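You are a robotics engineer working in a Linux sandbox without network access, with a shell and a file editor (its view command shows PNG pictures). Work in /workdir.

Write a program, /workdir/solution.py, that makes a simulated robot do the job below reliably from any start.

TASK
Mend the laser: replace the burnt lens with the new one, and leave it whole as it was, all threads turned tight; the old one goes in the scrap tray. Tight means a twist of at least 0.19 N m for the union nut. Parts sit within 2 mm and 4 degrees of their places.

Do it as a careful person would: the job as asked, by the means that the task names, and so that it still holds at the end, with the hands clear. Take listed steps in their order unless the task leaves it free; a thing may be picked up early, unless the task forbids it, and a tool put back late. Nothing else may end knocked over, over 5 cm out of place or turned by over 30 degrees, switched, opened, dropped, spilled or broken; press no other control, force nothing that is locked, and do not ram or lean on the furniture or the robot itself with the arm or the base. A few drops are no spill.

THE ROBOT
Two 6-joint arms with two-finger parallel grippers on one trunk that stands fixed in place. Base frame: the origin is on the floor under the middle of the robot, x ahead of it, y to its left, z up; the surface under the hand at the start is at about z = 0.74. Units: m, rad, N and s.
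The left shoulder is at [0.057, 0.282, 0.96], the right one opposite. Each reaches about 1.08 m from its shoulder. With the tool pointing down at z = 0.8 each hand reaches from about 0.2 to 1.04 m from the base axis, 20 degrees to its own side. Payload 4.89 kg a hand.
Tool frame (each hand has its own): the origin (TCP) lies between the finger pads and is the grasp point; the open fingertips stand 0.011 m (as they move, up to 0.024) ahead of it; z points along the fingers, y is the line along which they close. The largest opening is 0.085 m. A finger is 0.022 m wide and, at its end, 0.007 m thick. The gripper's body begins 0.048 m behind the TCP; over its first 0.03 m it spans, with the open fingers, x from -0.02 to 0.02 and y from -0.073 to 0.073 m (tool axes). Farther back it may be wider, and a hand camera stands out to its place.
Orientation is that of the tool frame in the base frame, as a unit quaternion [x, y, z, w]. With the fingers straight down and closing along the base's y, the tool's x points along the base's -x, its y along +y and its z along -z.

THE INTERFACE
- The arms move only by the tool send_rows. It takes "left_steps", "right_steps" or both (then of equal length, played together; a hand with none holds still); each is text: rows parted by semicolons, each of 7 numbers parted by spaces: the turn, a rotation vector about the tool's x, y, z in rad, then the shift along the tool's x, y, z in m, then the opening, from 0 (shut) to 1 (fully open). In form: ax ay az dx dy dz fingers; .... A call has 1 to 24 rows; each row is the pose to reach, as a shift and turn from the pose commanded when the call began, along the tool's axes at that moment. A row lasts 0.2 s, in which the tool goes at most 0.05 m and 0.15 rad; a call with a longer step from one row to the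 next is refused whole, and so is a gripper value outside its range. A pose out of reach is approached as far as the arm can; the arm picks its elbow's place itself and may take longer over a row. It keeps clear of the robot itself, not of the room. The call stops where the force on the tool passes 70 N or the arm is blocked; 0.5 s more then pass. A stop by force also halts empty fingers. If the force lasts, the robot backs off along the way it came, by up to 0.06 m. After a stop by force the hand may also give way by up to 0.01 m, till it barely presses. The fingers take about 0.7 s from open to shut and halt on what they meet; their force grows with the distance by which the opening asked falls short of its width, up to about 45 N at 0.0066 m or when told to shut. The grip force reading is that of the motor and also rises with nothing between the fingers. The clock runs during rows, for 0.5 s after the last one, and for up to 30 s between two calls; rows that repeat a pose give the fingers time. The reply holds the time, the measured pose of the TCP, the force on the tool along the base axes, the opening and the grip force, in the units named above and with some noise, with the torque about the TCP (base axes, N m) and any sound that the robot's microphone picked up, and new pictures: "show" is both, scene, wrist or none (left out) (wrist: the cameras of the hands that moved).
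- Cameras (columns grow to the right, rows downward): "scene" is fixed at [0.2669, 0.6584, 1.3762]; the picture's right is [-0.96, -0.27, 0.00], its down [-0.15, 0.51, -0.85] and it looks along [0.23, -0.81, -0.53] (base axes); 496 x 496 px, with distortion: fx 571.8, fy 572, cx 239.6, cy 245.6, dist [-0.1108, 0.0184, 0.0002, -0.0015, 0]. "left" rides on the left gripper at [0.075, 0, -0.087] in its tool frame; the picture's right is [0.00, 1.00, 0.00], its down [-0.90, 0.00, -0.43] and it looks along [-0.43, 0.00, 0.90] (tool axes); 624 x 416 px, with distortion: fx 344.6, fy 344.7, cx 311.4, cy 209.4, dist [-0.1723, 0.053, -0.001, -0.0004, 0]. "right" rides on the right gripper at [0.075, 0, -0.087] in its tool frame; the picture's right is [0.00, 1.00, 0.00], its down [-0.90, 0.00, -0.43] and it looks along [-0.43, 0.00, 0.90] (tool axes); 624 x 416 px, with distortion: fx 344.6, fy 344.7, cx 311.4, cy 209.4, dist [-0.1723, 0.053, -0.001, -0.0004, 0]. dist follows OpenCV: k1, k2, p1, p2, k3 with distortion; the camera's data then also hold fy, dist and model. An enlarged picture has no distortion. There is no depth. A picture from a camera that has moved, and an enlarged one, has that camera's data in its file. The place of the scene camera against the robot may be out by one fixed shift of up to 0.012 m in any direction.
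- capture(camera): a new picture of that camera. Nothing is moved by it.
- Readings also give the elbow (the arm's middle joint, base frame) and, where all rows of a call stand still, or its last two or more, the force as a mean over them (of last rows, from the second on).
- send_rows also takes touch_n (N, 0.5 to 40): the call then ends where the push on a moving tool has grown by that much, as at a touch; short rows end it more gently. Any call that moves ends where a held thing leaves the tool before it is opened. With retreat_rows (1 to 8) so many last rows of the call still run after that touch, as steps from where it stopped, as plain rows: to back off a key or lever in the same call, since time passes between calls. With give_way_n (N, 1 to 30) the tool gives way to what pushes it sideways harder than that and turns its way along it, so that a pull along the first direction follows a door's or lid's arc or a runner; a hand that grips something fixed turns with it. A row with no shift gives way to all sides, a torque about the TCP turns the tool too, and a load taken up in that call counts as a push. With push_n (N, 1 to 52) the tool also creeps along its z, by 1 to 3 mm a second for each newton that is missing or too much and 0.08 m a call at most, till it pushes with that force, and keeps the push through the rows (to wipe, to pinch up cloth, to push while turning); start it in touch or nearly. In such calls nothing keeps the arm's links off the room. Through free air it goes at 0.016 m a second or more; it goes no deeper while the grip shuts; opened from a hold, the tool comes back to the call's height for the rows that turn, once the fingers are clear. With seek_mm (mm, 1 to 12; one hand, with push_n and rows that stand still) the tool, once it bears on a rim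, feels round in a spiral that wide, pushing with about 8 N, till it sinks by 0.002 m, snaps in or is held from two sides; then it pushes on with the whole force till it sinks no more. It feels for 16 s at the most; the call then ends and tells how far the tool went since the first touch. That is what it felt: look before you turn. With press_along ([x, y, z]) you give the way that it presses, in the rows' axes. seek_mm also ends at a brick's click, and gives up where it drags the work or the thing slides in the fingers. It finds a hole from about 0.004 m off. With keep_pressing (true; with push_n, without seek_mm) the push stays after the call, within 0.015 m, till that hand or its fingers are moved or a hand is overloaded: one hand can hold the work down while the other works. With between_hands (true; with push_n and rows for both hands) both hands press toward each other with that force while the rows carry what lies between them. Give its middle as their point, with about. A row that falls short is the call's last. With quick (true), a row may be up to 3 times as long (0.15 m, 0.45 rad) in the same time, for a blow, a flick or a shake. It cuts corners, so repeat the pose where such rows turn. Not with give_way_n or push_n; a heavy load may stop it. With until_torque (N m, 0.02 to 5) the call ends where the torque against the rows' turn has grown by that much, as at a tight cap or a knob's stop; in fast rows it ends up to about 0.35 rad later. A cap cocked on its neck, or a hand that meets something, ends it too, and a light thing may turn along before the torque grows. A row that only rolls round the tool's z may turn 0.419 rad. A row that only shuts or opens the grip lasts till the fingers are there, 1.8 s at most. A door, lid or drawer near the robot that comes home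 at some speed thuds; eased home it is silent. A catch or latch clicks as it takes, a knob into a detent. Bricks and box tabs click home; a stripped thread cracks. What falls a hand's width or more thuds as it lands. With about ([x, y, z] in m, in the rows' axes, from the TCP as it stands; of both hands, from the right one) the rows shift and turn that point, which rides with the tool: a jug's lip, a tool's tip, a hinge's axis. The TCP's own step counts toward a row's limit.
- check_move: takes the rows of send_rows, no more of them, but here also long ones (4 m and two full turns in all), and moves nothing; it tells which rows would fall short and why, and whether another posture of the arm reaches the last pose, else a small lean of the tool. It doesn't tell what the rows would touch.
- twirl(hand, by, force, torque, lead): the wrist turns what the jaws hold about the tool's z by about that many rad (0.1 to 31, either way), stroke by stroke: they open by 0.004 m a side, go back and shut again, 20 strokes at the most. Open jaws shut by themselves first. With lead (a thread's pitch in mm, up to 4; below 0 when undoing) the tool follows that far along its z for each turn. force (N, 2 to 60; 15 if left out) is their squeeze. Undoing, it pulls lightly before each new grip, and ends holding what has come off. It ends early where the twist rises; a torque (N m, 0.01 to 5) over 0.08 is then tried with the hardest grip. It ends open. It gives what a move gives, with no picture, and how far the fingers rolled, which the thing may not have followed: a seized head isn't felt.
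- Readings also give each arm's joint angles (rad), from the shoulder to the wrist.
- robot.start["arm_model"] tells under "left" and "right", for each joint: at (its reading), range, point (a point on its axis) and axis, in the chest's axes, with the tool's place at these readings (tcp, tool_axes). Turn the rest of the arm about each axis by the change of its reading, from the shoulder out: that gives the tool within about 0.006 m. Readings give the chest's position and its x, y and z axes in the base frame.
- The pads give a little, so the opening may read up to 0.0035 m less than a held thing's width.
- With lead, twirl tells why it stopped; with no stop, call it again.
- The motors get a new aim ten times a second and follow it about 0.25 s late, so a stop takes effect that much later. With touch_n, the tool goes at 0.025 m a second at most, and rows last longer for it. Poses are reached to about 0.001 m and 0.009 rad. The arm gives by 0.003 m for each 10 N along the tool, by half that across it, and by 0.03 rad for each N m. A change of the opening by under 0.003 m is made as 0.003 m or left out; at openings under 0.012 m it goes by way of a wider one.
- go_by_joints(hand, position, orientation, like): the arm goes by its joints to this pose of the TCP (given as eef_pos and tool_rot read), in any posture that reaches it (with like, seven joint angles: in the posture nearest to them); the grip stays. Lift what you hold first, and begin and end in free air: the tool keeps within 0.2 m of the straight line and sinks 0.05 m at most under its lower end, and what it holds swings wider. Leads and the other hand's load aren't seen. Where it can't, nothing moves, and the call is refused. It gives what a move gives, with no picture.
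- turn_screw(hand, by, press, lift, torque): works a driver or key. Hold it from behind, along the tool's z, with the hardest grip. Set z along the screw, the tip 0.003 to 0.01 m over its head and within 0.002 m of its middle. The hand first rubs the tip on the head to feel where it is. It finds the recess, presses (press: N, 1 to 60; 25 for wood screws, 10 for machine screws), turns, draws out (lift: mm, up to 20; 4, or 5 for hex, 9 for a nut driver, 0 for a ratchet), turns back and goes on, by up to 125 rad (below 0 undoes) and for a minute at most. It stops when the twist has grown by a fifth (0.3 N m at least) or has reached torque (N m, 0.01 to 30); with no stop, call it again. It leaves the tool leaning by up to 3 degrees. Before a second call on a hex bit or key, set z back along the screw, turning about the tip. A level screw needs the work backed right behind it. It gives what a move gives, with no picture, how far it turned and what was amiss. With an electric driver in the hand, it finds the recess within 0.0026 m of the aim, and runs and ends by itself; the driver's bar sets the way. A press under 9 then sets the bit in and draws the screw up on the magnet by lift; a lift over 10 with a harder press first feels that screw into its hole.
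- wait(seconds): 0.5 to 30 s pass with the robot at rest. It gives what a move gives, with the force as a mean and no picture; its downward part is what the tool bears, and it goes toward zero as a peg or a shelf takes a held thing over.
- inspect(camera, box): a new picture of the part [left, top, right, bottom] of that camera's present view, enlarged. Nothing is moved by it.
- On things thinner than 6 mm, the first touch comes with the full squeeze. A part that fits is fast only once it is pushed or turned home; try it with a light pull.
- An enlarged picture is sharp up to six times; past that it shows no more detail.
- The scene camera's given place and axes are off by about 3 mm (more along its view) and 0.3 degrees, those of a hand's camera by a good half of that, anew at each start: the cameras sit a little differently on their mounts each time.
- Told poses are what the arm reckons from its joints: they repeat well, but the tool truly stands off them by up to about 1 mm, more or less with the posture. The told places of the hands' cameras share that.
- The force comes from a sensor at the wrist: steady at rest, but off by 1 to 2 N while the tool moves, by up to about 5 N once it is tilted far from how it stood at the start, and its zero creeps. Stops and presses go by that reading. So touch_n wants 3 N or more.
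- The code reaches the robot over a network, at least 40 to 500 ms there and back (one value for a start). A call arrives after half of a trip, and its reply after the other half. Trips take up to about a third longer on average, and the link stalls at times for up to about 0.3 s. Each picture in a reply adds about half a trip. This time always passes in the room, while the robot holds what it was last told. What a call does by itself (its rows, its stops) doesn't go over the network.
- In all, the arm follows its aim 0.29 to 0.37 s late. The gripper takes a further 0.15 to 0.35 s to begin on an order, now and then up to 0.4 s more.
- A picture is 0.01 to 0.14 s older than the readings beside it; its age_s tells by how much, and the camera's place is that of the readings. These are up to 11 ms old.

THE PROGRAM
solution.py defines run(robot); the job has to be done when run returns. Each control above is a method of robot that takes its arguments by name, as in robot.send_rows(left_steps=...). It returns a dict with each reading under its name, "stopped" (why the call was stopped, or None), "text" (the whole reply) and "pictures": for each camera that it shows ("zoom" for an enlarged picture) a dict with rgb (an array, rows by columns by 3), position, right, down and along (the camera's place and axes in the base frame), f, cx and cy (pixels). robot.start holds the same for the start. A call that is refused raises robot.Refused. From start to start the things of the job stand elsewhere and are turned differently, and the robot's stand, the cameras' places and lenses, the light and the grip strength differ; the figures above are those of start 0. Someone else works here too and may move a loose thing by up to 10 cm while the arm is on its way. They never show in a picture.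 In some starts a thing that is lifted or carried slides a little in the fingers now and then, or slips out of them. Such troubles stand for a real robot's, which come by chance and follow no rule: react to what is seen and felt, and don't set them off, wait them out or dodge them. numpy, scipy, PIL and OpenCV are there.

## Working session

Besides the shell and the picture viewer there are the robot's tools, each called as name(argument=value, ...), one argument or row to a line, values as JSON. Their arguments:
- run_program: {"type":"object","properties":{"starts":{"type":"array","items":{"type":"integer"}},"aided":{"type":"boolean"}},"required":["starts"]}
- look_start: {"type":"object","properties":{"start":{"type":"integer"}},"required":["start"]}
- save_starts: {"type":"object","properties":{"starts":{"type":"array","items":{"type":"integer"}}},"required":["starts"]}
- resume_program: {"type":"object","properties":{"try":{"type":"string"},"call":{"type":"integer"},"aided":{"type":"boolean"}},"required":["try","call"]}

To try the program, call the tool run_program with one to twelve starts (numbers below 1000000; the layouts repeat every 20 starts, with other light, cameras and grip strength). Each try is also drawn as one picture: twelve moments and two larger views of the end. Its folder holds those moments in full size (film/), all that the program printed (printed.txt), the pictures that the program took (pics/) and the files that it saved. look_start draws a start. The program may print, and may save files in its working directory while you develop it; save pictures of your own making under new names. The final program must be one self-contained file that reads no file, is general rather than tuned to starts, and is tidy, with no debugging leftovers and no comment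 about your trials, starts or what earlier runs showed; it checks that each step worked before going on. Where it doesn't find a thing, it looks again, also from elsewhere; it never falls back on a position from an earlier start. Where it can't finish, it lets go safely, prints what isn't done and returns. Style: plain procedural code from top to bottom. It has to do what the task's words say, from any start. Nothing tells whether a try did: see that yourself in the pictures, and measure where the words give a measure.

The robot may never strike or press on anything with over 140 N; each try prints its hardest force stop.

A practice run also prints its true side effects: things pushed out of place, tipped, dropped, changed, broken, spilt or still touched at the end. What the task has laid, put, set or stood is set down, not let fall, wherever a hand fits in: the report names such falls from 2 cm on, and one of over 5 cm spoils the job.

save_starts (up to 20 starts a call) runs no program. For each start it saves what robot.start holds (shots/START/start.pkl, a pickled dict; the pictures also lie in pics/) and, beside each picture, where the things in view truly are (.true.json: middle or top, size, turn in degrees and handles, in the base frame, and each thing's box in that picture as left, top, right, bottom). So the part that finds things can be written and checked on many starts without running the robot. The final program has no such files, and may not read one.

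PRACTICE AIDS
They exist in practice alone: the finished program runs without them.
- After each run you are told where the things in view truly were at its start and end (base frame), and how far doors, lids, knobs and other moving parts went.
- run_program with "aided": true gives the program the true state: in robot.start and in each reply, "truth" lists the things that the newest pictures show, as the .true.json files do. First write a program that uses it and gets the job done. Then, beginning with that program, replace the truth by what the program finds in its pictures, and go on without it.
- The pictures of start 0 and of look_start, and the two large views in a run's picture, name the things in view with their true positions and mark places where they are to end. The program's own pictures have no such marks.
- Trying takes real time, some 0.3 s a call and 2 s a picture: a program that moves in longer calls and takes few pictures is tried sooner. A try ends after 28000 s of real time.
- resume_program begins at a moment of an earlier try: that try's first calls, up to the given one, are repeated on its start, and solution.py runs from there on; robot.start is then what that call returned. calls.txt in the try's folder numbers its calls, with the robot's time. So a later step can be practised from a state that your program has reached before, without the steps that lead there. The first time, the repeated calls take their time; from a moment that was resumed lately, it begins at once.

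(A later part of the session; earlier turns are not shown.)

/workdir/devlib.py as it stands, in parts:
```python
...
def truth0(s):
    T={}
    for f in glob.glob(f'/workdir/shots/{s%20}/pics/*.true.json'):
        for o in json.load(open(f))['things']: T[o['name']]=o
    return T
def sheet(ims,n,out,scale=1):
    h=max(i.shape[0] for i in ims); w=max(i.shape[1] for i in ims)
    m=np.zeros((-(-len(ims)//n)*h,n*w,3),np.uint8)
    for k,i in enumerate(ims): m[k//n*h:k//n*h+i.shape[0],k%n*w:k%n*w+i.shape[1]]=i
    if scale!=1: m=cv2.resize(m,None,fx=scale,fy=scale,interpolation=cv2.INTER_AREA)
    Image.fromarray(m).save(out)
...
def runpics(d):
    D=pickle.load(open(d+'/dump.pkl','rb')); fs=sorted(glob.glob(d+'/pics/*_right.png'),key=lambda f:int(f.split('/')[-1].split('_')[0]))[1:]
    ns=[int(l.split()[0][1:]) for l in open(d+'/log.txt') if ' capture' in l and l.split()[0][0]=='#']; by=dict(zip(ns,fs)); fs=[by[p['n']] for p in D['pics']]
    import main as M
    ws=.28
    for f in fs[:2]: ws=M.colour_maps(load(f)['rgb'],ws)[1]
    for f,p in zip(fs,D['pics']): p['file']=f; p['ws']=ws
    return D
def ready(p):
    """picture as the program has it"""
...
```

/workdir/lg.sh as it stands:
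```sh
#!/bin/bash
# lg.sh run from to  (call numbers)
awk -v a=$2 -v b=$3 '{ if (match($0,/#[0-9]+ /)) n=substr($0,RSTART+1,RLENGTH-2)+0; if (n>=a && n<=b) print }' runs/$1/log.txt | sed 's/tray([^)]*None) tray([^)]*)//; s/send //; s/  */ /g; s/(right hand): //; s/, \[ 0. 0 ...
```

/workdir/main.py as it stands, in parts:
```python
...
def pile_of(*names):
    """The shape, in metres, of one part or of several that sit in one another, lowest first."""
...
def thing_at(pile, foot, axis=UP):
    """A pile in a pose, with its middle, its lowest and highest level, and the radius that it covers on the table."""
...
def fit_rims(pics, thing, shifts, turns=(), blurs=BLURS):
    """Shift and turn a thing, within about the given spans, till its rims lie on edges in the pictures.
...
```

```bash
cd /workdir && cp v/main_v6.py solution.py; for d in runs/037_start*; do echo == $d; grep -E "DROP|DONE|NATURAL|!!" $d/log.txt | cut -c1-160; done
```

```text
== runs/037_start16022
DROP lens[35, -16, 0] tilt 0 tray[500, -183] -115
DONE lens[-2, 0, 0] tilt 0 tray[500, -183] -115 calls 60
DROP lens[-22, 25, 0] tilt 180 tray[501, -184] -114
DONE lens[0, -1, 0] tilt 180 tray[501, -184] -114 calls 61
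DROP lens[3, -7, 0] tilt 180 tray[501, -183] -114
DONE lens[-1, -1, 0] tilt 180 tray[501, -183] -114 calls 47
DROP lens[35, 8, 0] tilt 180 tray[501, -183] -114
DONE lens[0, 0, 0] tilt 180 tray[501, -181] -114 calls 58
== runs/037_start16025
DROP lens[-28, 13, 0] tilt 180 tray[502, -73] -99
DONE lens[-2, 0, 0] tilt 180 tray[501, -75] -99 calls 61
DROP lens[-32, 21, 0] tilt 180 tray[498, -94] -100
DONE lens[-2, 0, 0] tilt 180 tray[497, -96] -100 calls 58
DROP lens[4, 8, 0] tilt 180 tray[497, -96] -100
DONE lens[-2, 0, 0] tilt 180 tray[497, -96] -100 calls 47
DROP lens[-16, -15, 0] tilt 180 tray[497, -96] -100
DONE lens[-1, 0, 0] tilt 180 tray[497, -96] -100 calls 61
== runs/037_start16027
DROP lens[28, -16, 0] tilt 180 tray[904, -89] -85
DONE lens[4, 7, 0] tilt 180 tray[904, -89] -85 calls 61
DROP lens[-20, -3, 0] tilt 0 tray[904, -89] -85
DONE lens[1, -1, 0] tilt 0 tray[906, -106] -85 calls 63
DROP lens[-16, 6, 0] tilt 0 tray[906, -106] -85
DONE lens[3, 0, 0] tilt 0 tray[903, -116] -85 calls 67
DROP lens[21, -4, 0] tilt 0 tray[903, -116] -85
DONE lens[2, -2, 0] tilt 0 tray[903, -114] -85 calls 63
== runs/037_start16031
DROP lens[-31, -23, 0] tilt 0 tray[651, -93] -80
DONE lens[1, 0, 0] tilt 0 tray[651, -93] -80 calls 60
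DROP lens[-27, -2, 0] tilt 180 tray[651, -88] -80
DONE lens[-1, -1, 0] tilt 180 tray[651, -89] -80 calls 58
DROP lens[-145, 44, -4] tilt 180 tray[651, -89] -80
DONE lens[2, -1, 0] tilt 180 tray[651, -89] -80 calls 40
DROP lens[35, -24, 10] tilt 30 tray[651, -89] -80
  !! take Slipped 
DONE lens[-1, 0, 0] tilt 0 tray[660, -78] -80 calls 98
== runs/037_start16034
DROP lens[-26, -24, 0] tilt 0 tray[507, -143] -95
DONE lens[7, 1, 0] tilt 0 tray[507, -144] -95 calls 60
DROP lens[-12, 21, 0] tilt 180 tray[507, -145] -95
DONE lens[6, 1, 0] tilt 180 tray[507, -146] -95 calls 61
DROP lens[-27, 20, 0] tilt 180 tray[507, -146] -95
DONE lens[3, -1, 0] tilt 180 tray[506, -147] -95 calls 58
DROP lens[-2, -11, 0] tilt 180 tray[506, -148] -95
DONE lens[2, 0, 0] tilt 180 tray[506, -148] -95 calls 47
```

```bash
cd /workdir && cp main.py v/main_v6d.py && cat hang.py && cat e.sh ev.sh && ./e.sh 034_start15013 | tail -40 | cut -c1-170
```

```text
"""development only: 13xxx lets go of the nut just off the head's axis; 14xxx searches for a nut that is not on the table"""
import sys,os,numpy as np
sys.path.insert(0,'/workdir')
import dev
def patch(spy):
    M=dev.M; start=int(os.getcwd().split('start')[-1].split('_')[0]); rng=np.random.default_rng(start)
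    if start>=15000:
        seat=M.seat_on_head; st=[]
        def seat_on_head(job):
            if job.held.pile.names[0]!='nut' or st: return seat(job)
            st.append(1); M.park(job); names=M.STACK[2+start%2:]
            M.take(job,M.on_seat(job,*names)); M.park(job); job.loose.pop(names[0]); dev.log('INJECT cones off',names); raise M.Slipped
        M.seat_on_head=seat_on_head; return
    if start>=14000:
        def take_off(job,names): M.locate(job,names); raise M.Stuck('found something')
        M.take_off=take_off; return
    left=dict(park=1,seat=2)
    def wrap(fn,key):
        def w(job,*a):
            if job.held.pile.names[0]!='nut' or not left[key]: return fn(job,*a)
            left[key]-=1; r=rng.uniform(.011,.02); t=rng.uniform(0,6.3)
            yaw=np.clip(job.yaw,-1.5,3); place=job.head+[r*np.cos(t),r*np.sin(t),job.held.pile.clear+.012]
            M.travel(job,M.position_for(job,place,yaw,0.0),yaw); job.held=None; M.set_fingers(job,job.width+.006); spy.wait(seconds=1.5); spy.capture(camera='scene')
            o=dev.S['full']['union nut']; dev.log('INJECT hang r %.0f'%(r*1000),np.round((np.array(o['centre'])-job.head)*1000),o['tilt']); raise M.Slipped
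        return w
    M.park=wrap(M.park,'park'); M.seat_on_head=wrap(M.seat_on_head,'seat')
def run(robot): dev.run(robot,patch)
#!/bin/bash
# e.sh run [n]: short event list from the injection on
n=$(./ev.sh $1 | grep INJECT | head -1 | cut -d' ' -f1)
./ev.sh $1 ${2:-$n} ${3:-9999} 120 | grep -v -e '>> take ' -e '!! \(take\|park\) Slipped' -e '>> locate' -e 'heard: thud' -e '>> seat_on' -e '>> set_down' -e '>> recover' -e 'seat_on_head True' -e 'choose_grip (.*, 0.000' | sed 's/<< //; s/recognise //; s/ hd 0>/>/; s/merit /m/; s/foot //' 
#!/bin/bash
# ev.sh run [from to]: main events
awk -v a=${2:-0} -v b=${3:-9999} '{ if (match($0,/#[0-9]+ /)) n=substr($0,RSTART+1,RLENGTH-2)+0; if (n>=a && n<=b && $0 ~ />> (take_off|put_on|scrap|screw_on|locate |recover|take |set_down|seat_on|withdraw)|recognise|!!|INJECT|choose_grip|heard|seat_on_head|set_down False|passed|blocked|out of reach/) print n, $0 }' runs/$1/log.txt | sed 's/  */ /g; s/ cpu[0-9.]*//; s/#[0-9]* t.* w / w /' | cut -c1-${4:-140}
```

```bash
cd /workdir && printf "import sys\nsys.path.insert(0,'/workdir')\nfrom hang import run\n" > solution.py
```

```text
(no output)
```

run_program(
  starts=[15024,15029,15036],
  aided=true,
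)

```text
start 15024: the program ran to its end; ended at 639 s after 398 calls; force stops 0; side effects: none; picture: runs/038_start15024/film.png
truly, at the start (base frame, m): new lens middle [0.414, 0.016, 0.748], turned 164.0 degrees; outer cone middle [0.48, -0.085, 0.876], turned -90.0 degrees; union nut middle [0.48, -0.085, 0.839], turned -90.0 degrees; scrap tray top [0.612, -0.166, 0.744], turned 62.0 degrees; black sample mount middle [0.5, -0.35, 0.75], turned -90.0 degrees; sample box left back ear middle [0.549, -0.439, 0.741], turned to 0.0 degrees (shut 90.0, open 0.0); sample box left lid wing middle [0.643, -0.448, 0.741], turned to 0.0 degrees (shut 90.0, open 0.0); sample box left side middle [0.453, -0.439, 0.741], turned to 0.0 degrees (shut 90.0, open 0.0); green sample mount middle [0.39, -0.35, 0.75], turned -90.0 degrees; sample box back wall middle [0.55, -0.55, 0.741], turned to -0.0 degrees (shut 90.0, open 0.0); blue tray middle [0.555, 0.258, 0.757], turned -90.0 degrees; sample box lid middle [0.641, -0.55, 0.741], turned to 0.0 degrees (shut 90.0, open 0.0); nozzle tip middle [0.405, 0.162, 0.756], turned 90.0 degrees; nozzle tip middle [0.405, 0.212, 0.756], turned 90.0 degrees; sample box middle [0.453, -0.55, 0.741], turned -90.0 degrees; scrap tray middle [0.612, -0.166, 0.752], turned -118.0 degrees
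truly, at the end (base frame, m): new lens middle [0.48, -0.085, 0.823], turned 164.0 degrees; inner cone middle [0.48, -0.085, 0.867], turned -90.0 degrees; outer cone middle [0.48, -0.085, 0.876], turned -90.0 degrees; union nut middle [0.48, -0.085, 0.839], turned 82.0 degrees; burnt lens middle [0.611, -0.167, 0.752], turned -98.0 degrees; scrap tray top [0.612, -0.166, 0.744], turned 62.0 degrees; scrap tray middle [0.612, -0.166, 0.752], turned -118.0 degrees; head leaflet middle [0.804, -0.106, 0.873], turned -92.0 degrees; nozzle tip middle [0.405, 0.162, 0.756], turned 90.0 degrees; black sample mount middle [0.5, -0.35, 0.75], turned -90.0 degrees; nozzle tip middle [0.355, 0.162, 0.756], turned 90.0 degrees; green sample mount middle [0.39, -0.35, 0.75], turned -90.0 degrees; nozzle tip middle [0.305, 0.162, 0.756], turned 90.0 degrees; nozzle tip middle [0.405, 0.212, 0.756], turned 90.0 degrees; nozzle tip middle [0.355, 0.212, 0.756], turned 90.0 degrees; nozzle tip middle [0.305, 0.212, 0.756], turned 90.0 degrees
truly, parts that move: sample box left back ear turns from 90 (shut) to 0 (open) degrees: 0 at the start, 0 to 0 on the way, 0 at the end; sample box left lid wing turns from 90 (shut) to 0 (open) degrees: 0 at the start, 0 to 0 on the way, 0 at the end; sample box left side turns from 90 (shut) to 0 (open) degrees: 0 at the start, 0 to 0 on the way, 0 at the end; sample box back wall turns from 90 (shut) to 0 (open) degrees: -0 at the start, -0 to -0 on the way, -0 at the end; sample box lid turns from 90 (shut) to 0 (open) degrees: 0 at the start, 0 to 0 on the way, 0 at the end; sample box left front ear turns from 90 (shut) to 0 (open) degrees: 0 at the start, 0 to 0 on the way, 0 at the end; sample box lid flap turns from 90 (shut) to 0 (open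) degrees: 0 at the start, 0 to 0 on the way, 0 at the end; sample box front wall turns from 90 (shut) to 0 (open) degrees: -0 at the start, -0 to -0 on the way, -0 at the end
The nut is on its seat and tight at 0.56 N m.
The laser is mended.

start 15029: the program ran to its end; ended at 659 s after 412 calls; force stops 0; side effects: none; picture: runs/038_start15029/film.png
truly, at the start (base frame, m): new lens middle [0.354, 0.062, 0.748], turned -9.0 degrees; outer cone middle [0.48, 0.065, 0.876], turned -90.0 degrees; union nut middle [0.48, 0.065, 0.839], turned -90.0 degrees; scrap tray top [0.553, -0.07, 0.744], turned 73.0 degrees; blue tray middle [0.555, 0.408, 0.757], turned -90.0 degrees; nozzle tip middle [0.405, 0.362, 0.756], turned 90.0 degrees; nozzle tip middle [0.405, 0.312, 0.756], turned 90.0 degrees; nozzle tip middle [0.355, 0.362, 0.756], turned 90.0 degrees; nozzle tip middle [0.355, 0.312, 0.756], turned 90.0 degrees; black sample mount middle [0.5, -0.2, 0.75], turned -90.0 degrees; scrap tray middle [0.553, -0.07, 0.752], turned -107.0 degrees; head leaflet middle [0.8, 0.082, 0.873], turned -85.0 degrees; nozzle tip middle [0.305, 0.362, 0.756], turned 90.0 degrees; nozzle tip middle [0.305, 0.312, 0.756], turned 90.0 degrees; green sample mount middle [0.39, -0.2, 0.75], turned -90.0 degrees; sample box left back ear middle [0.549, -0.289, 0.741], turned to 0.0 degrees (shut 90.0, open 0.0)
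truly, at the end (base frame, m): inner cone middle [0.481, 0.065, 0.867], turned -90.0 degrees; outer cone middle [0.481, 0.065, 0.876], turned -90.0 degrees; union nut middle [0.48, 0.065, 0.839], turned 84.0 degrees; burnt lens middle [0.553, -0.069, 0.752], turned -81.0 degrees; scrap tray top [0.553, -0.07, 0.744], turned 73.0 degrees; scrap tray middle [0.553, -0.07, 0.752], turned -107.0 degrees; head leaflet middle [0.8, 0.082, 0.873], turned -85.0 degrees; nozzle tip middle [0.405, 0.312, 0.756], turned 90.0 degrees; black sample mount middle [0.5, -0.2, 0.75], turned -90.0 degrees; nozzle tip middle [0.405, 0.362, 0.756], turned 90.0 degrees; nozzle tip middle [0.355, 0.312, 0.756], turned 90.0 degrees; blue tray middle [0.555, 0.408, 0.757], turned -90.0 degrees; nozzle tip middle [0.355, 0.362, 0.756], turned 90.0 degrees; green sample mount middle [0.39, -0.2, 0.75], turned -90.0 degrees; nozzle tip middle [0.305, 0.312, 0.756], turned 90.0 degrees; nozzle tip middle [0.305, 0.362, 0.756], turned 90.0 degrees
truly, parts that move: sample box left back ear turns from 90 (shut) to 0 (open) degrees: 0 at the start, 0 to 0 on the way, 0 at the end; sample box left side turns from 90 (shut) to 0 (open) degrees: 0 at the start, 0 to 0 on the way, 0 at the end; sample box left front ear turns from 90 (shut) to 0 (open) degrees: 0 at the start, 0 to 0 on the way, 0 at the end; sample box left lid wing turns from 90 (shut) to 0 (open) degrees: 0 at the start, 0 to 0 on the way, 0 at the end; sample box back wall turns from 90 (shut) to 0 (open) degrees: -0 at the start, -0 to -0 on the way, -0 at the end; sample box lid turns from 90 (shut) to 0 (open) degrees: 0 at the start, 0 to 0 on the way, 0 at the end; sample box front wall turns from 90 (shut) to 0 (open)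 degrees: -0 at the start, -0 to -0 on the way, -0 at the end; sample box wall top turns from 90 (shut) to 0 (open) degrees: 0 at the start, 0 to 0 on the way, 0 at the end
The nut is on its seat and tight at 0.45 N m.
The laser is mended.

start 15036: the program ran to its end; ended at 984 s after 579 calls; force stops 0; side effects: none; picture: runs/038_start15036/film.png
truly, at the start (base frame, m): new lens middle [0.471, 0.146, 0.748], turned -126.0 degrees; outer cone middle [0.48, 0.015, 0.876], turned -90.0 degrees; union nut middle [0.48, 0.015, 0.839], turned -90.0 degrees; scrap tray top [0.462, -0.139, 0.744], turned 79.0 degrees; black sample mount middle [0.5, -0.25, 0.75], turned -90.0 degrees; scrap tray middle [0.462, -0.139, 0.752], turned -101.0 degrees; blue tray middle [0.555, 0.358, 0.757], turned -90.0 degrees; nozzle tip middle [0.405, 0.312, 0.756], turned 90.0 degrees; nozzle tip middle [0.405, 0.262, 0.756], turned 90.0 degrees; green sample mount middle [0.39, -0.25, 0.75], turned -90.0 degrees; nozzle tip middle [0.355, 0.312, 0.756], turned 90.0 degrees; sample box left back ear middle [0.549, -0.339, 0.741], turned to 0.0 degrees (shut 90.0, open 0.0); nozzle tip middle [0.355, 0.262, 0.756], turned 90.0 degrees; sample box left side middle [0.453, -0.339, 0.741], turned to 0.0 degrees (shut 90.0, open 0.0); sample box left lid wing middle [0.643, -0.348, 0.741], turned to 0.0 degrees (shut 90.0, open 0.0); nozzle tip middle [0.305, 0.312, 0.756], turned 90.0 degrees
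truly, at the end (base frame, m): new lens middle [0.48, 0.015, 0.823], turned -127.0 degrees; inner cone middle [0.48, 0.014, 0.867], turned -128.0 degrees; outer cone middle [0.48, 0.014, 0.876], turned -128.0 degrees; union nut middle [0.48, 0.015, 0.839], turned 85.0 degrees; burnt lens middle [0.458, -0.139, 0.752], turned 28.0 degrees; scrap tray top [0.462, -0.139, 0.744], turned 79.0 degrees; scrap tray middle [0.462, -0.139, 0.752], turned -101.0 degrees; nozzle tip middle [0.405, 0.262, 0.756], turned 90.0 degrees; black sample mount middle [0.5, -0.25, 0.75], turned -90.0 degrees; nozzle tip middle [0.355, 0.262, 0.756], turned 90.0 degrees; head leaflet middle [0.821, 0.004, 0.873], turned -75.0 degrees; green sample mount middle [0.39, -0.25, 0.75], turned -90.0 degrees; blue tray middle [0.555, 0.358, 0.757], turned -90.0 degrees; nozzle tip middle [0.405, 0.312, 0.756], turned 90.0 degrees; nozzle tip middle [0.305, 0.262, 0.756], turned 90.0 degrees; nozzle tip middle [0.355, 0.312, 0.756], turned 90.0 degrees
truly, parts that move: sample box left back ear turns from 90 (shut) to 0 (open) degrees: 0 at the start, 0 to 0 on the way, 0 at the end; sample box left side turns from 90 (shut) to 0 (open) degrees: 0 at the start, 0 to 0 on the way, 0 at the end; sample box left lid wing turns from 90 (shut) to 0 (open) degrees: 0 at the start, 0 to 0 on the way, 0 at the end; sample box left front ear turns from 90 (shut) to 0 (open) degrees: 0 at the start, 0 to 0 on the way, 0 at the end; sample box back wall turns from 90 (shut) to 0 (open) degrees: -0 at the start, -0 to -0 on the way, -0 at the end; sample box front wall turns from 90 (shut) to 0 (open) degrees: -0 at the start, -0 to -0 on the way, -0 at the end; sample box wall top turns from 90 (shut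) to 0 (open) degrees: 0 at the start, 0 to 0 on the way, 0 at the end; sample box lid turns from 90 (shut) to 0 (open) degrees: 0 at the start, 0 to 0 on the way, 0 at the end
The nut is on its seat and tight at 0.45 N m.
The laser is mended.
```

```bash
cd /workdir && cp v/main_v6.py solution.py; for d in runs/038_start*; do echo == $d; ./e.sh ${d#runs/} | cut -c1-130 | head -30; done
```

```text
== runs/038_start15024
258 INJECT cones off ('inner cone', 'outer cone')
268 n17 None m0.000 pic52
273 n1 None m0.000 pic54
278 n4 <seal+powder [480.3 -86.9 825.2] tilt 0> m0.154 pic56
278 >> put_on (inner cone, outer cone)
287 n99 <inner+outer [ 468.5 -231.4 739.3] tilt 0> m0.155 pic59
311 n2 <inner+outer [480.7 -85.8 848.9] tilt 0> m0.182 pic64
318 n18 <nut [513.4 54.3 739.9] tilt 0> m0.230 pic66
342 n1 <nut [480.4 -85.7 808.1] tilt 0> m0.211 pic71
342 >> screw_on 
396 n1 <nut [480.3 -85.5 804.2] tilt 0> m0.186 pic73
396 >> withdraw 
== runs/038_start15029
259 INJECT cones off ('outer cone',)
269 n17 None m0.000 pic52
274 n1 None m0.000 pic54
279 n4 <seal+powder+inner [481.7 66.2 826.9] tilt 0> m0.139 pic56
279 >> put_on (outer cone)
288 n33 <outer [428. -62.3 739.9] tilt 0> m0.202 pic59
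312 n1 <outer [481.4 65.5 859.7] tilt 0> m0.218 pic64
319 n18 <nut [533.1 208.9 740.9] tilt 0> m0.238 pic66
348 n1 <nut [480.8 65.9 808.4] tilt 0> m0.213 pic72
348 >> screw_on 
410 n1 <nut [480.7 65.8 804.4] tilt 0> m0.206 pic74
410 >> withdraw 
== runs/038_start15036
411 INJECT cones off ('inner cone', 'outer cone')
421 n17 None m0.000 pic83
426 n1 None m0.000 pic85
431 n4 <seal+powder [480.1 15.3 826.5] tilt 0> m0.175 pic87
431 >> put_on (inner cone, outer cone)
440 n99 <inner+outer [ 590.1 -129.2 739.7] tilt 0> m0.178 pic90
464 n2 <inner+outer [479.8 15.2 848.8] tilt 0> m0.206 pic95
471 n18 <nut [544.8 140.6 740.1] tilt 0> m0.267 pic97
495 n1 <nut [479.5 15.7 808.3] tilt 0> m0.232 pic102
495 >> screw_on 
577 n1 <nut [479.6 15.5 804.1] tilt 0> m0.237 pic104
577 >> withdraw 
```

```bash
cd /workdir && python -c "
import devlib as L
for s in range(20):
    t=L.truth0(s); print(s,t.get('head leaflet',{}).get('centre'),t.get('head leaflet',{}).get('yaw'))
" | tr '\n' ';'; echo; ./ev.sh 038_start15036 0 411 130 | head -90
```

```text
0 [0.73, 0.038, 0.873] -89.0;1 None None;2 [0.723, -0.049, 0.873] -96.0;3 [0.844, 0.093, 0.873] -94.0;4 None None;5 [0.704, 0.057, 0.873] -98.0;6 None None;7 None None;8 [0.75, 0.024, 0.873] -95.0;9 [0.8, 0.082, 0.873] -85.0;10 None None;11 None None;12 [0.764, -0.017, 0.873] -81.0;13 [0.808, 0.087, 0.873] -88.0;14 [0.756, 0.024, 0.873] -93.0;15 [0.675, -0.048, 0.873] -89.0;16 None None;17 [0.699, 0.013, 0.873] -89.0;18 None None;19 [0.758, 0.046, 0.873] -86.0;
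6 << recognise n1 <nut+outer foot [479.6 15.4 802.2] tilt 0 hd 0> merit 0.245 pic2
22 >> locate (new lens)
32 << recognise n18 <new foot [470.9 146.2 739.1] tilt 0 hd 0> merit 0.196 pic10
38 >> take_off (nut)
77 >> set_down [604.6 20.4 740.1] 1.639 -0.001
93 << recognise n1 None merit 0.000 pic16
93 >> take_off (seal ring, powder ring, inner cone, outer cone)
93 >> take <seal+powder+inner+outer foot [479.6 15.7 827.1] tilt 0 hd 0>
93 << choose_grip (0.140, 0.000, 0.044)
101 >> set_down [574.6 125.4 740.1] -0.158 -0.004
105 << set_down False
105 >> set_down [604.6 -84.6 740.1] -0.460 -0.004
110 << set_down False
110 >> set_down [364.6 20.4 740.1] -0.462 -0.004
126 << recognise n4 None merit 0.000 pic22
126 >> scrap (burnt lens)
131 << recognise n1 None merit 0.000 pic24
131 >> locate (burnt lens)
141 << recognise n18 <burnt foot [531.5 104.5 755.3] tilt 180 hd 0> merit 0.199 pic27
141 >> take <burnt foot [531.5 104.5 755.3] tilt 180 hd 0>
141 << choose_grip (0.601, -0.375, 0.044)
153 >> set_down [ 460.6 -138.2 744.1] 0.301 0.000
164 >> locate (burnt lens)
172 << recognise n18 <burnt foot [ 458. -137.6 759.4] tilt 180 hd 0> merit 0.212 pic32
172 >> put_on (new lens)
172 >> locate (new lens)
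180 << recognise n18 <new foot [470.9 146.6 739.3] tilt 0 hd 0> merit 0.195 pic34
180 >> take <new foot [470.9 146.6 739.3] tilt 0 hd 0>
180 << choose_grip (-0.600, 0.000, 0.044)
190 >> seat_on_head 
196 << seat_on_head True
204 << recognise n1 <new foot [479.5 15.7 815.1] tilt 0 hd 0> merit 0.219 pic39
204 >> put_on (seal ring, powder ring, inner cone, outer cone)
204 >> locate (seal ring, powder ring, inner cone, outer cone)
212 << recognise n285 <inner+outer foot [363.5 20.6 739.6] tilt 0 hd 0> merit 0.204 pic41
222 << recognise n54 <seal foot [579.4 115.6 752.8] tilt 180 hd 0> merit 0.253 pic44
222 >> take <seal foot [579.4 115.6 752.8] tilt 180 hd 0>
222 << choose_grip (2.399, -0.750, 0.044)
231 >> set_down [499.6 155.4 740.1] 0.298 0.750
239 >> locate (seal ring, powder ring, inner cone, outer cone)
247 << recognise n285 <seal foot [489.1 154.3 761. ] tilt 90 hd 17> merit 0.202 pic47
247 >> take <seal foot [489.1 154.3 761. ] tilt 90 hd 17>
247 << choose_grip (0.304, -0.750, 0.044)
250  w 0.0619 g 0.0 right hand out of reach, approached as far as the arm can: row 13 (row 13: joint 3 at its end (1 is at the sho
251  w 0.0619 g 0.1 right hand out of reach, approached as far as the arm can: row 3 (row 3: joint 3 at its end (1 is at the shoul
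256 >> set_down [ 679.6 -129.6 740.1] 0.303 0.750
265 >> locate (seal ring, powder ring, inner cone, outer cone)
273 << recognise n285 <seal foot [ 684. -127.9 738.7] tilt 0 hd 0> merit 0.204 pic51
273 >> take <seal foot [ 684. -127.9 738.7] tilt 0 hd 0>
273 << choose_grip (-1.195, 0.000, 0.044)
283 >> seat_on_head 
289 << seat_on_head True
297 << recognise n4 <seal foot [478.9 15.3 826.5] tilt 0 hd 0> merit 0.193 pic56
297 >> locate (powder ring, inner cone, outer cone)
306 << recognise n183 <inner+outer foot [363.3 20.8 739.8] tilt 0 hd 0> merit 0.189 pic59
314 << recognise n18 <powder foot [601.7 -83. 738.8] tilt 0 hd 0> merit 0.180 pic61
314 >> take <powder foot [601.7 -83. 738.8] tilt 0 hd 0>
314 << choose_grip (-0.599, 0.000, 0.044)
324 >> seat_on_head 
330 << seat_on_head True
338 << recognise n3 <powder foot [480.3 15.3 836.2] tilt 0 hd 0> merit 0.193 pic66
338 >> locate (inner cone, outer cone)
345 << recognise n99 <inner+outer foot [363.5 20.7 739.5] tilt 0 hd 0> merit 0.209 pic68
345 >> take <inner+outer foot [363.5 20.7 739.5] tilt 0 hd 0>
345 << choose_grip (-0.601, 0.000, 0.044)
355 >> seat_on_head 
361 << seat_on_head True
369 << recognise n2 <inner+outer foot [479.9 15.7 849.3] tilt 0 hd 0> merit 0.234 pic73
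369 >> put_on (nut)
369 >> locate (nut)
376 << recognise n18 <nut foot [603.5 20.7 740.1] tilt 0 hd 0> merit 0.277 pic75
376 >> take <nut foot [603.5 20.7 740.1] tilt 0 hd 0>
376 << choose_grip (-0.599, 0.000, 0.058)
386 >> set_down [544.6 140.4 740.1] -0.600 -0.001
395 >> take <inner+outer foot [479.6 15.7 849.1] tilt 0 hd 0>
395 << choose_grip (-0.601, 0.000, 0.044)
403 >> set_down [ 589.6 -129.6 740.1] -0.601 -0.000
411 INJECT cones off ('inner cone', 'outer cone')
411 >> recover 
```

```bash
cd /workdir && ./lg.sh 038_start15036 88 127 200 | grep -v capture
```

```text
 #88 t161.2 n4 p [480.4 15.1 930.5] F [-0.2, 1.1, 0.2] Tz 0.0 w 0.0847 g 0.1 
 #89 t162.2 n1 p [479.8 16. 920.5] F [-0.4, 0.3, 0.3] Tz 0.01 w 0.0847 g 0.2 
 #90 t163.2 n1 p [479.6 15.9 920.2] F [-0.3, 0.4, 0.7] Tz 0.01 w 0.0847 g 0.1 
 #92 t166.8 n12 p [480.1 15.6 920.4] F [-1.0, 1.0, 0.2] Tz 0.01 w 0.0847 g 0.1 
 << recognise n1 None merit 0.000 pic16
>> take_off (seal ring, powder ring, inner cone, outer cone)
 >> take <seal+powder+inner+outer foot [479.6 15.7 827.1] tilt 0 hd 0>
 << choose_grip (0.140, 0.000, 0.044)
 >> reach_for <seal+powder+inner+outer foot [479.6 15.7 827.1] tilt 0 hd 0> 0.140 0.000 0.044
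 #94 t169.0 n2 p [480.1 15.6 920.5] F [-1.0, 1.0, 0.1] Tz 0.01 w 0.0619 g 0.0 
 #95 t170.0 n1 p [480. 15.5 930.2] F [-1.6, 0.6, 0.4] Tz -0.01 w 0.0619 g 0.1 
 #96 t171.0 n1 p [480. 15.6 925.7] F [-1.1, 1.2, 0.1] Tz 0.02 w 0.0619 g 0.1 
 #97 t172.2 n1 p [480. 15.6 918. ] F [-1.3, 1.1, 0.9] Tz 0.02 w 0.0619 g 0.0 
 #98 t175.8 {'touch_n': 5} n14 p [479.3 15.1 850.9] F [-1.1, 0.3, 1.0] Tz 0.03 w 0.0619 g 0.0 
 << reach_for <seal+powder+inner+outer foot [479.6 15.7 827.1] tilt 0 hd 0>
 #99 t178.1 n2 p [479.2 15.3 851.3] F [-1.1, 0.0, 0.9] Tz 0.03 w 0.0437 g 32.1 
 >> lift 0.016
 #100 t179.6 n3 p [479.5 15.2 867.7] F [-1.2, 1.2, -2.3] Tz 0.0 w 0.043 g 31.6 
 TRUTH powder(479, 15, 837, 0) inner(479, 15, 849, 0) cone(479, 15, 859, 0)
 << fit_rims (<seal+powder+inner+outer foot [477.9 14.9 840.8] tilt 0 hd -176>, 0.122)
 << fit_rims (<seal+powder+inner+outer foot [481.6 15.5 846.9] tilt 5 hd -172>, 0.103)
 << look_at_load True foot [ 1.5 -0. 26.9] tilt -0.2
 >> park 
 << parking_pose ([574.6 125.4 740.1], -0.158)
 >> set_down [574.6 125.4 740.1] -0.158 -0.004
 #102 t182.4 n6 p [576.2 124.9 869.6] F [-1.1, 0.8, -2.0] Tz 0.0 w 0.043 g 31.5 
 TRUTH seal(581, 115, 740, 180) powder(575, 125, 836, 6) inner(577, 125, 849, 6) cone(578, 125, 859, 6) burnt(532, 104, 740, 180)
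 #103 t183.8 n3 p [576.8 125.3 797.3] F [-1.4, 0.8, -3.0] Tz 0.02 w 0.043 g 31.6 
 TRUTH powder(575, 125, 764, 6) inner(577, 125, 776, 6) cone(578, 125, 786, 6)
 << fit_rims (<seal+powder+inner+outer foot [574.5 125.1 773.7] tilt 0 hd 78>, 0.117)
 << fit_rims (<seal+powder+inner+outer foot [573.4 125.4 771.5] tilt 3 hd -7>, 0.129)
 << look_at_load True foot [ 3.3 -0. 25.8] tilt 3.2
 #105 t186.1 {'touch_n': 4} n6 p [576.2 124.7 785.7] F [-1.1, 1.2, -1.4] Tz 0.02 w 0.043 g 31.3 stopped in row 5 TOUCH
 TRUTH seal(580, 115, 739, 176) powder(575, 125, 753, 6) inner(577, 125, 765, 6) cone(578, 125, 775, 6)
 << set_down False
 << parking_pose ([604.6 -84.6 740.1], -0.460)
 >> set_down [604.6 -84.6 740.1] -0.460 -0.004
 #106 t188.1 n4 p [575.9 124.7 869.9] F [-0.9, 0.3, -2.6] Tz 0.0 w 0.043 g 30.8 
 TRUTH seal(580, 115, 740, 180) powder(574, 124, 837, 6) inner(577, 124, 849, 6) cone(577, 124, 859, 6)
 #107 t190.7 n9 p [605.5 -85.2 870.7] F [-1.1, 0.4, -2.4] Tz -0.01 w 0.043 g 30.7 
 TRUTH powder(604, -85, 835, 7) inner(606, -86, 850, 4) cone(606, -86, 860, 4)
 #108 t192.1 n3 p [605.9 -84.9 797.4] F [-0.9, 1.0, -2.5] Tz 0.02 w 0.043 g 30.7 
 TRUTH powder(604, -85, 762, 7) inner(606, -85, 776, 4) cone(606, -86, 786, 4)
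 << fit_rims (<seal+powder+inner+outer foot [606.1 -85.2 775.2] tilt 3 hd -30>, 0.113)
 << fit_rims (<seal+powder+inner+outer foot [605.2 -84.6 769.6] tilt 0 hd -179>, 0.109)
 << look_at_load True foot [-0.4 -0. 22.2] tilt 3.2
 #110 t195.4 {'touch_n': 4} n7 p [603.3 -83.6 772.9] F [-1.0, 0.9, -1.2] Tz 0.02 w 0.043 g 30.4 stopped in row 7 TOUCH
 TRUTH powder(602, -83, 740, 0) inner(604, -84, 752, 4) cone(604, -84, 762, 4)
 << set_down False
 << parking_pose ([364.6 20.4 740.1], -0.462)
 >> set_down [364.6 20.4 740.1] -0.462 -0.004
 #111 t197.4 n4 p [603.2 -83.8 866.2] F [-1.0, 0.7, -2.5] Tz 0.0 w 0.043 g 30.8 
 TRUTH inner(605, -85, 846, 1) cone(605, -85, 856, 1)
 #112 t200.4 n11 p [362.3 20.8 865.8] F [-0.3, 0.6, -2.1] Tz 0.01 w 0.043 g 31.1 
 TRUTH inner(364, 20, 846, 1) cone(364, 20, 856, 1)
 #113 t201.9 n3 p [362.7 21. 793.2] F [-0.8, 0.7, -1.8] Tz 0.02 w 0.043 g 30.8 
 TRUTH inner(364, 20, 773, 1) cone(364, 20, 783, 1)
 << fit_rims (<seal+powder+inner+outer foot [363.5 19.8 770.3] tilt 4 hd -21>, 0.089)
 << fit_rims (<seal+powder+inner+outer foot [363.4 19.7 774.1] tilt 1 hd 130>, 0.129)
 << look_at_load True foot [-1.4 -0. 19.1] tilt -1.2
 #115 t204.7 {'touch_n': 4} n7 p [363.8 20.8 768.1] F [-1.6, 0.2, -1.3] Tz 0.02 w 0.043 g 31.2 
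 TRUTH inner(365, 20, 748, 1) cone(365, 20, 758, 1)
 #116 t207.3 {'touch_n': 4} n20 p [363.8 20.5 762.1] F [-1.7, 0.6, -1.7] Tz 0.02 w 0.043 g 30.8 stopped in row 10 TOUCH
 TRUTH inner(365, 19, 743, 1) cone(365, 20, 753, 1)
 >> let_go 
 #117 t208.9 n2 p [363.8 20.6 762.3] F [-1.3, 0.5, 0.9] Tz 0.02 w 0.0469 g 0.1 
 TRUTH inner(364, 20, 740, 0) cone(364, 20, 750, 0)
 #118 t210.3 n2 p [363.8 20.6 762.3] F [-1.1, 0.5, 0.5] Tz 0.02 w 0.0577 g 0.1 
 #119 t212.4 n6 p [363.5 20.5 839. ] F [-1.1, 0.4, -0.1] Tz 0.01 w 0.0577 g 0.0 
 << set_down True
 >> find_on_head (seal ring, powder ring, inner cone, outer cone)
 #120 t214.2 n2 p [363.5 20.6 839.1] F [-1.1, 0.5, 0.3] Tz 0.0 w 0.0851 g 0.1 
 #121 t215.7 n3 p [363.5 20.6 930.2] F [-1.0, 0.3, 0.1] Tz -0.01 w 0.0851 g 0.1 
 #122 t217.1 n3 p [480.1 16.3 937.7] F [-1.6, 0.9, 0.0] Tz 0.01 w 0.0851 g 0.1 
 #123 t218.1 n1 p [479.9 16.3 937.8] F [-1.6, 0.8, 0.0] Tz 0.01 w 0.0851 g 0.2 
 #125 t221.6 n12 p [479.9 16.2 937.7] F [-1.5, -0.1, 0.6] Tz 0.0 w 0.0851 g 0.0 
 << recognise n4 None merit 0.000 pic22
>> scrap (burnt lens)
 >> find_on_head (burnt lens)
 #127 t223.7 n2 p [479.9 16.2 937.7] F [-1.3, 0.1, 0.7] Tz 0.0 w 0.0851 g 0.0 
```

View /workdir/runs/038_start15036/film.png

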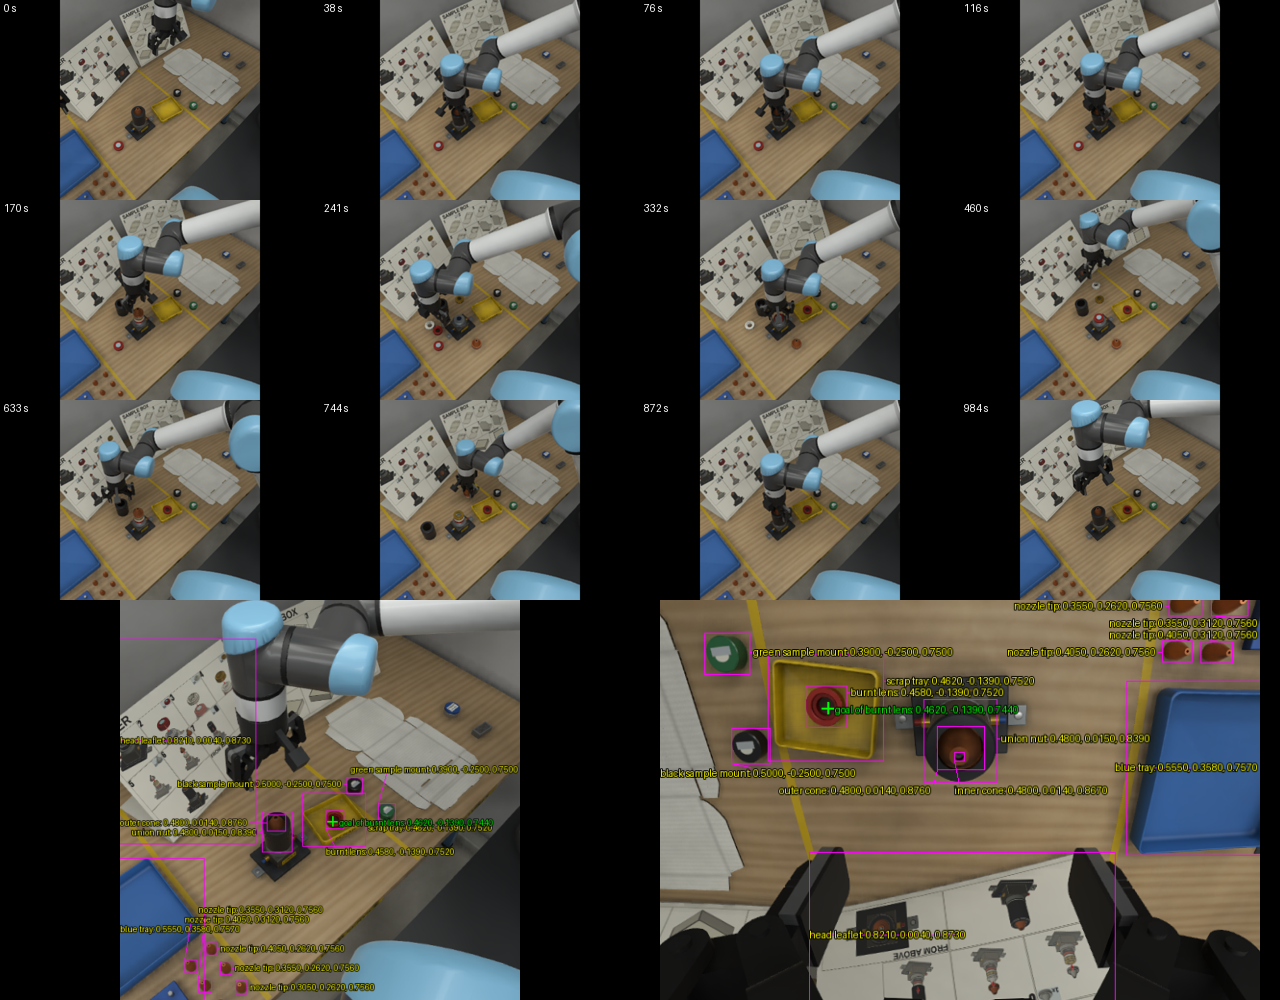

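```bash
cd /workdir && cat > t30.py <<'E'
import numpy as np, cv2, glob, os, sys, pickle, devlib as L, main as M
from scipy.spatial.transform import Rotation as R
from multiprocessing import Pool
TN={'nut':'union nut'}
def one(d):
    out=[]
    try: D=L.runpics(d)
    except Exception as e: return out
    lines=open(d+'/log.txt').read().split('\n'); calls=set(); n=0; fresh=set()
    for l in lines:
        w=l.split()
        if w and w[0][0]=='#': n=int(w[0][1:])
        if 'look_at_load' in l: calls.add(n)
    for p in D['pics']:
        if not p['held'] or p['n'] not in calls: continue
        names,foot,axis=p['held']; pile=M.pile_of(*names); turn=R.from_quat(p['quat']); x,y,z=turn.as_matrix().T
        load=M.thing_at(pile,p['position']+turn.apply(foot),turn.apply(axis))
        t=p['full'].get(TN.get(names[-1],names[-1]))
        if not t or 'centre' not in t or not load.upright: continue
        top=M.pile_of(names[-1]); true=np.array(t['centre'])-(top.seat-pile.seat+top.height/2)*M.UP
        if np.linalg.norm(true-load.foot)>.03: continue
        q=[L.ready(p)]; r=[]
        for slide in (0,.006,.012,.018):
            g=M.thing_at(pile,load.foot+slide*z,load.axis); th,a=M.fit_rims(q,g,[.004*x,.002*y,.004*z]); r.append((a,(th.foot-load.foot)@z,np.linalg.norm(th.foot-true)))
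        out.append((d[5:],p['n'],names,(true-load.foot)@z,t.get('tilt'),np.array(r)))
    return out
if __name__=='__main__':
    with Pool(2) as p: res=sum(p.map(one,sorted(glob.glob('runs/02[1-9]_start*')+glob.glob('runs/03[0-8]_start*'))),[])
    pickle.dump(res,open('t30.pkl','wb')); print(len(res))
E
time OMP_NUM_THREADS=1 python t30.py; ls runs/038_start15036/film | head -20
```

```text
500
00_0s.png
01_38s.png
02_76s.png
03_116s.png
04_170s.png
05_241s.png
06_332s.png
07_460s.png
08_633s.png
09_744s.png
10_872s.png
11_984s.png
real	2m50.842s
user	4m30.516s
sys	0m3.163s
```

```bash
cd /workdir && cat > t31.py <<'E'
import pickle,numpy as np
from collections import defaultdict
res=pickle.load(open('t30.pkl','rb')); G=defaultdict(list)
for d,n,names,slide,tilt,r in res: G[names].append((slide,tilt,r,d,n))
for k,v in G.items():
    ok=[x for x in v if abs(x[0])<.003 and not x[1]>2]
    if not ok: continue
    a=np.array([x[2][0,0] for x in ok]); 
    alt=np.array([max([q[0] for q in x[2] if q[2]>.003]+[0]) for x in ok])
    print('+'.join(n.split()[0] for n in k),len(ok),'agree',np.round(np.percentile(a,[0,5,50,100]),3),'wrong alt',np.round(np.percentile(alt,[50,95,100]),3),'ratio max %.2f'%(alt/a).max())
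print()
for d,n,names,slide,tilt,r in res:
    if abs(slide)>.003 or tilt>2: print(d,n,'+'.join(m.split()[0] for m in names),'slide %.0f tilt %d'%(slide*1000,tilt),' '.join('%.3f@%.0f(%.0f)'%(a,s*1000,e*1000) for a,s,e in r))
E
python t31.py; python - <<'E'
import numpy as np, sys
sys.path.insert(0,'/workdir')
from PIL import Image
import devlib as L
L.sheet([np.array(Image.open('/workdir/runs/038_start15036/film/'+f).convert('RGB')) for f in ('00_0s.png','07_460s.png','08_633s.png','11_984s.png')],2,'/workdir/o.png')
E
```

```text
nut 165 agree [0.209 0.226 0.268 0.343] wrong alt [0.057 0.133 0.157] ratio max 0.51
seal+powder+inner+outer 103 agree [0.171 0.201 0.232 0.271] wrong alt [0.113 0.126 0.133] ratio max 0.58
burnt 63 agree [0.158 0.167 0.198 0.23 ] wrong alt [0.053 0.07  0.081] ratio max 0.43
new 71 agree [0.165 0.174 0.207 0.242] wrong alt [0.052 0.084 0.192] ratio max 0.91
seal 9 agree [0.231 0.238 0.26  0.306] wrong alt [0.097 0.197 0.232] ratio max 0.93
seal+powder 8 agree [0.172 0.176 0.208 0.221] wrong alt [0.098 0.111 0.113] ratio max 0.52
inner 9 agree [0.177 0.179 0.232 0.26 ] wrong alt [0.096 0.134 0.136] ratio max 0.59
inner+outer 12 agree [0.233 0.233 0.272 0.291] wrong alt [0.116 0.129 0.13 ] ratio max 0.51
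outer 8 agree [0.202 0.203 0.237 0.295] wrong alt [0.08  0.113 0.116] ratio max 0.53
powder+inner 2 agree [0.238 0.239 0.246 0.254] wrong alt [0.069 0.069 0.07 ] ratio max 0.28
powder 4 agree [0.197 0.199 0.218 0.242] wrong alt [0.075 0.098 0.102] ratio max 0.52
powder+inner+outer 2 agree [0.258 0.258 0.261 0.263] wrong alt [0.097 0.11  0.111] ratio max 0.43

022_start6025 195 seal+powder+inner+outer slide 17 tilt 0 0.104@6(11) 0.104@6(11) 0.229@17(1) 0.230@17(0)
022_start6025 288 nut slide 5 tilt 1 0.254@5(0) 0.254@5(1) 0.255@5(0) 0.051@14(9)
023_start7001 227 nut slide 2 tilt 4 0.287@-0(4) 0.288@-0(4) 0.288@-0(4) 0.289@-0(4)
023_start8004 287 seal slide 3 tilt 8 0.068@-7(11) 0.064@-3(6) 0.055@13(10) 0.055@13(10)
024_start7002 253 nut slide 5 tilt 5 0.235@2(4) 0.235@2(4) 0.235@2(4) 0.112@6(4)
024_start8003 211 seal slide -1 tilt 4 0.142@3(5) 0.146@4(5) 0.129@17(19) 0.117@14(16)
024_start8004 248 seal+powder slide 2 tilt 4 0.219@1(2) 0.218@2(1) 0.218@1(2) 0.100@14(13)
025_start8005 168 new slide -3 tilt 0 0.172@-2(1) 0.172@-3(1) 0.065@9(17) 0.045@9(12)
025_start8005 328 seal+powder slide 0 tilt 4 0.177@-4(6) 0.177@-4(5) 0.096@13(14) 0.095@13(14)
025_start8010 311 powder+inner slide 4 tilt 9 0.301@1(5) 0.297@0(5) 0.053@10(6) 0.056@13(10)
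026_start1026 303 seal+powder+inner+outer slide 4 tilt 0 0.261@3(2) 0.262@3(2) 0.262@3(2) 0.126@12(8)
026_start1027 277 new slide 15 tilt 0 0.235@-0(16) 0.234@-0(16) 0.234@-0(16) 0.052@9(6)
026_start1027 478 seal slide -2 tilt 4 0.164@-2(1) 0.163@-2(0) 0.140@11(13) 0.139@12(15)
026_start1027 612 powder slide -2 tilt 4 0.183@-3(2) 0.138@9(11) 0.140@8(10) 0.176@28(35)
026_start6034 283 nut slide 2 tilt 4 0.288@0(2) 0.288@0(2) 0.288@0(2) 0.288@0(2)
029_start51 77 nut slide 7 tilt 0 0.252@7(1) 0.250@7(1) 0.250@7(1) 0.061@17(10)
029_start56 233 nut slide 3 tilt 0 0.265@4(1) 0.264@3(1) 0.264@4(1) 0.262@4(1)
030_start2047 101 seal+powder+inner+outer slide 16 tilt 0 0.115@4(12) 0.113@8(8) 0.244@15(1) 0.243@15(1)
030_start2047 104 seal+powder+inner+outer slide 12 tilt 7 0.060@-2(15) 0.067@14(3) 0.067@15(3) 0.069@14(2)
030_start2047 307 seal slide -1 tilt 4 0.141@-2(2) 0.139@-2(2) 0.131@12(13) 0.129@11(12)
030_start4027 235 new slide 1 tilt 4 0.120@-6(9) 0.108@0(1) 0.101@16(16) 0.100@19(19)
032_start11001 167 nut slide 1 tilt 4 0.298@0(3) 0.295@0(3) 0.104@8(7) 0.104@8(7)
032_start11001 225 nut slide 2 tilt 176 0.123@-6(8) 0.067@7(7) 0.113@11(14) 0.114@11(14)
032_start11001 276 nut slide 2 tilt 4 0.286@0(3) 0.287@0(3) 0.287@0(3) 0.137@4(4)
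032_start11001 360 nut slide 1 tilt 4 0.295@-1(3) 0.295@-1(3) 0.294@-1(3) 0.066@18(17)
032_start11002 162 nut slide 2 tilt 8 0.185@-2(5) 0.181@-2(5) 0.184@-2(5) 0.181@-2(5)
032_start11003 207 nut slide 2 tilt 4 0.255@-1(4) 0.256@-1(4) 0.101@6(5) 0.107@6(5)
032_start12000 136 nut slide 3 tilt 4 0.321@1(3) 0.320@1(3) 0.320@1(3) 0.055@18(18)
032_start12000 227 nut slide 2 tilt 4 0.306@1(2) 0.306@1(2) 0.306@1(2) 0.153@5(4)
032_start12000 327 nut slide 5 tilt 4 0.292@2(4) 0.291@2(4) 0.120@10(5) 0.291@2(4)
032_start12000 507 nut slide 1 tilt 4 0.311@0(3) 0.311@0(3) 0.310@0(3) 0.144@4(5)
032_start12000 610 nut slide 2 tilt 4 0.311@0(3) 0.310@-0(3) 0.120@8(6) 0.119@7(6)
032_start12001 177 nut slide 1 tilt 4 0.289@-1(3) 0.286@-1(3) 0.289@-1(3) 0.068@21(22)
032_start12002 158 nut slide 1 tilt 4 0.224@-2(4) 0.226@-2(4) 0.226@-2(4) 0.044@19(21)
032_start12002 266 nut slide 1 tilt 4 0.250@-1(4) 0.250@-2(4) 0.250@-1(4) 0.053@21(22)
032_start12002 464 nut slide 3 tilt 4 0.223@-0(4) 0.224@-0(4) 0.222@-0(4) 0.153@3(2)
032_start12002 547 nut slide 2 tilt 4 0.239@0(2) 0.239@0(2) 0.239@0(2) 0.239@-0(2)
032_start12004 136 nut slide 2 tilt 4 0.255@-0(4) 0.255@-0(4) 0.255@-0(4) 0.092@14(12)
038_start15029 238 nut slide 5 tilt 0 0.254@4(1) 0.253@4(1) 0.255@4(1) 0.062@14(10)
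038_start15036 101 seal+powder+inner+outer slide 17 tilt 0 0.122@3(14) 0.127@8(8) 0.259@15(1) 0.260@15(1)
038_start15036 104 seal+powder+inner+outer slide 13 tilt 6 0.117@-3(17) 0.104@-4(18) 0.129@10(4) 0.128@10(4)
038_start15036 109 seal+powder+inner+outer slide 16 tilt 4 0.113@-4(19) 0.101@3(13) 0.234@14(4) 0.232@14(4)
038_start15036 114 seal+powder+inner+outer slide 19 tilt 1 0.089@1(18) 0.089@4(15) 0.077@14(5) 0.167@20(3)
038_start15036 260 seal slide -1 tilt 4 0.150@-3(4) 0.148@-3(4) 0.151@-2(2) 0.132@22(25)
```

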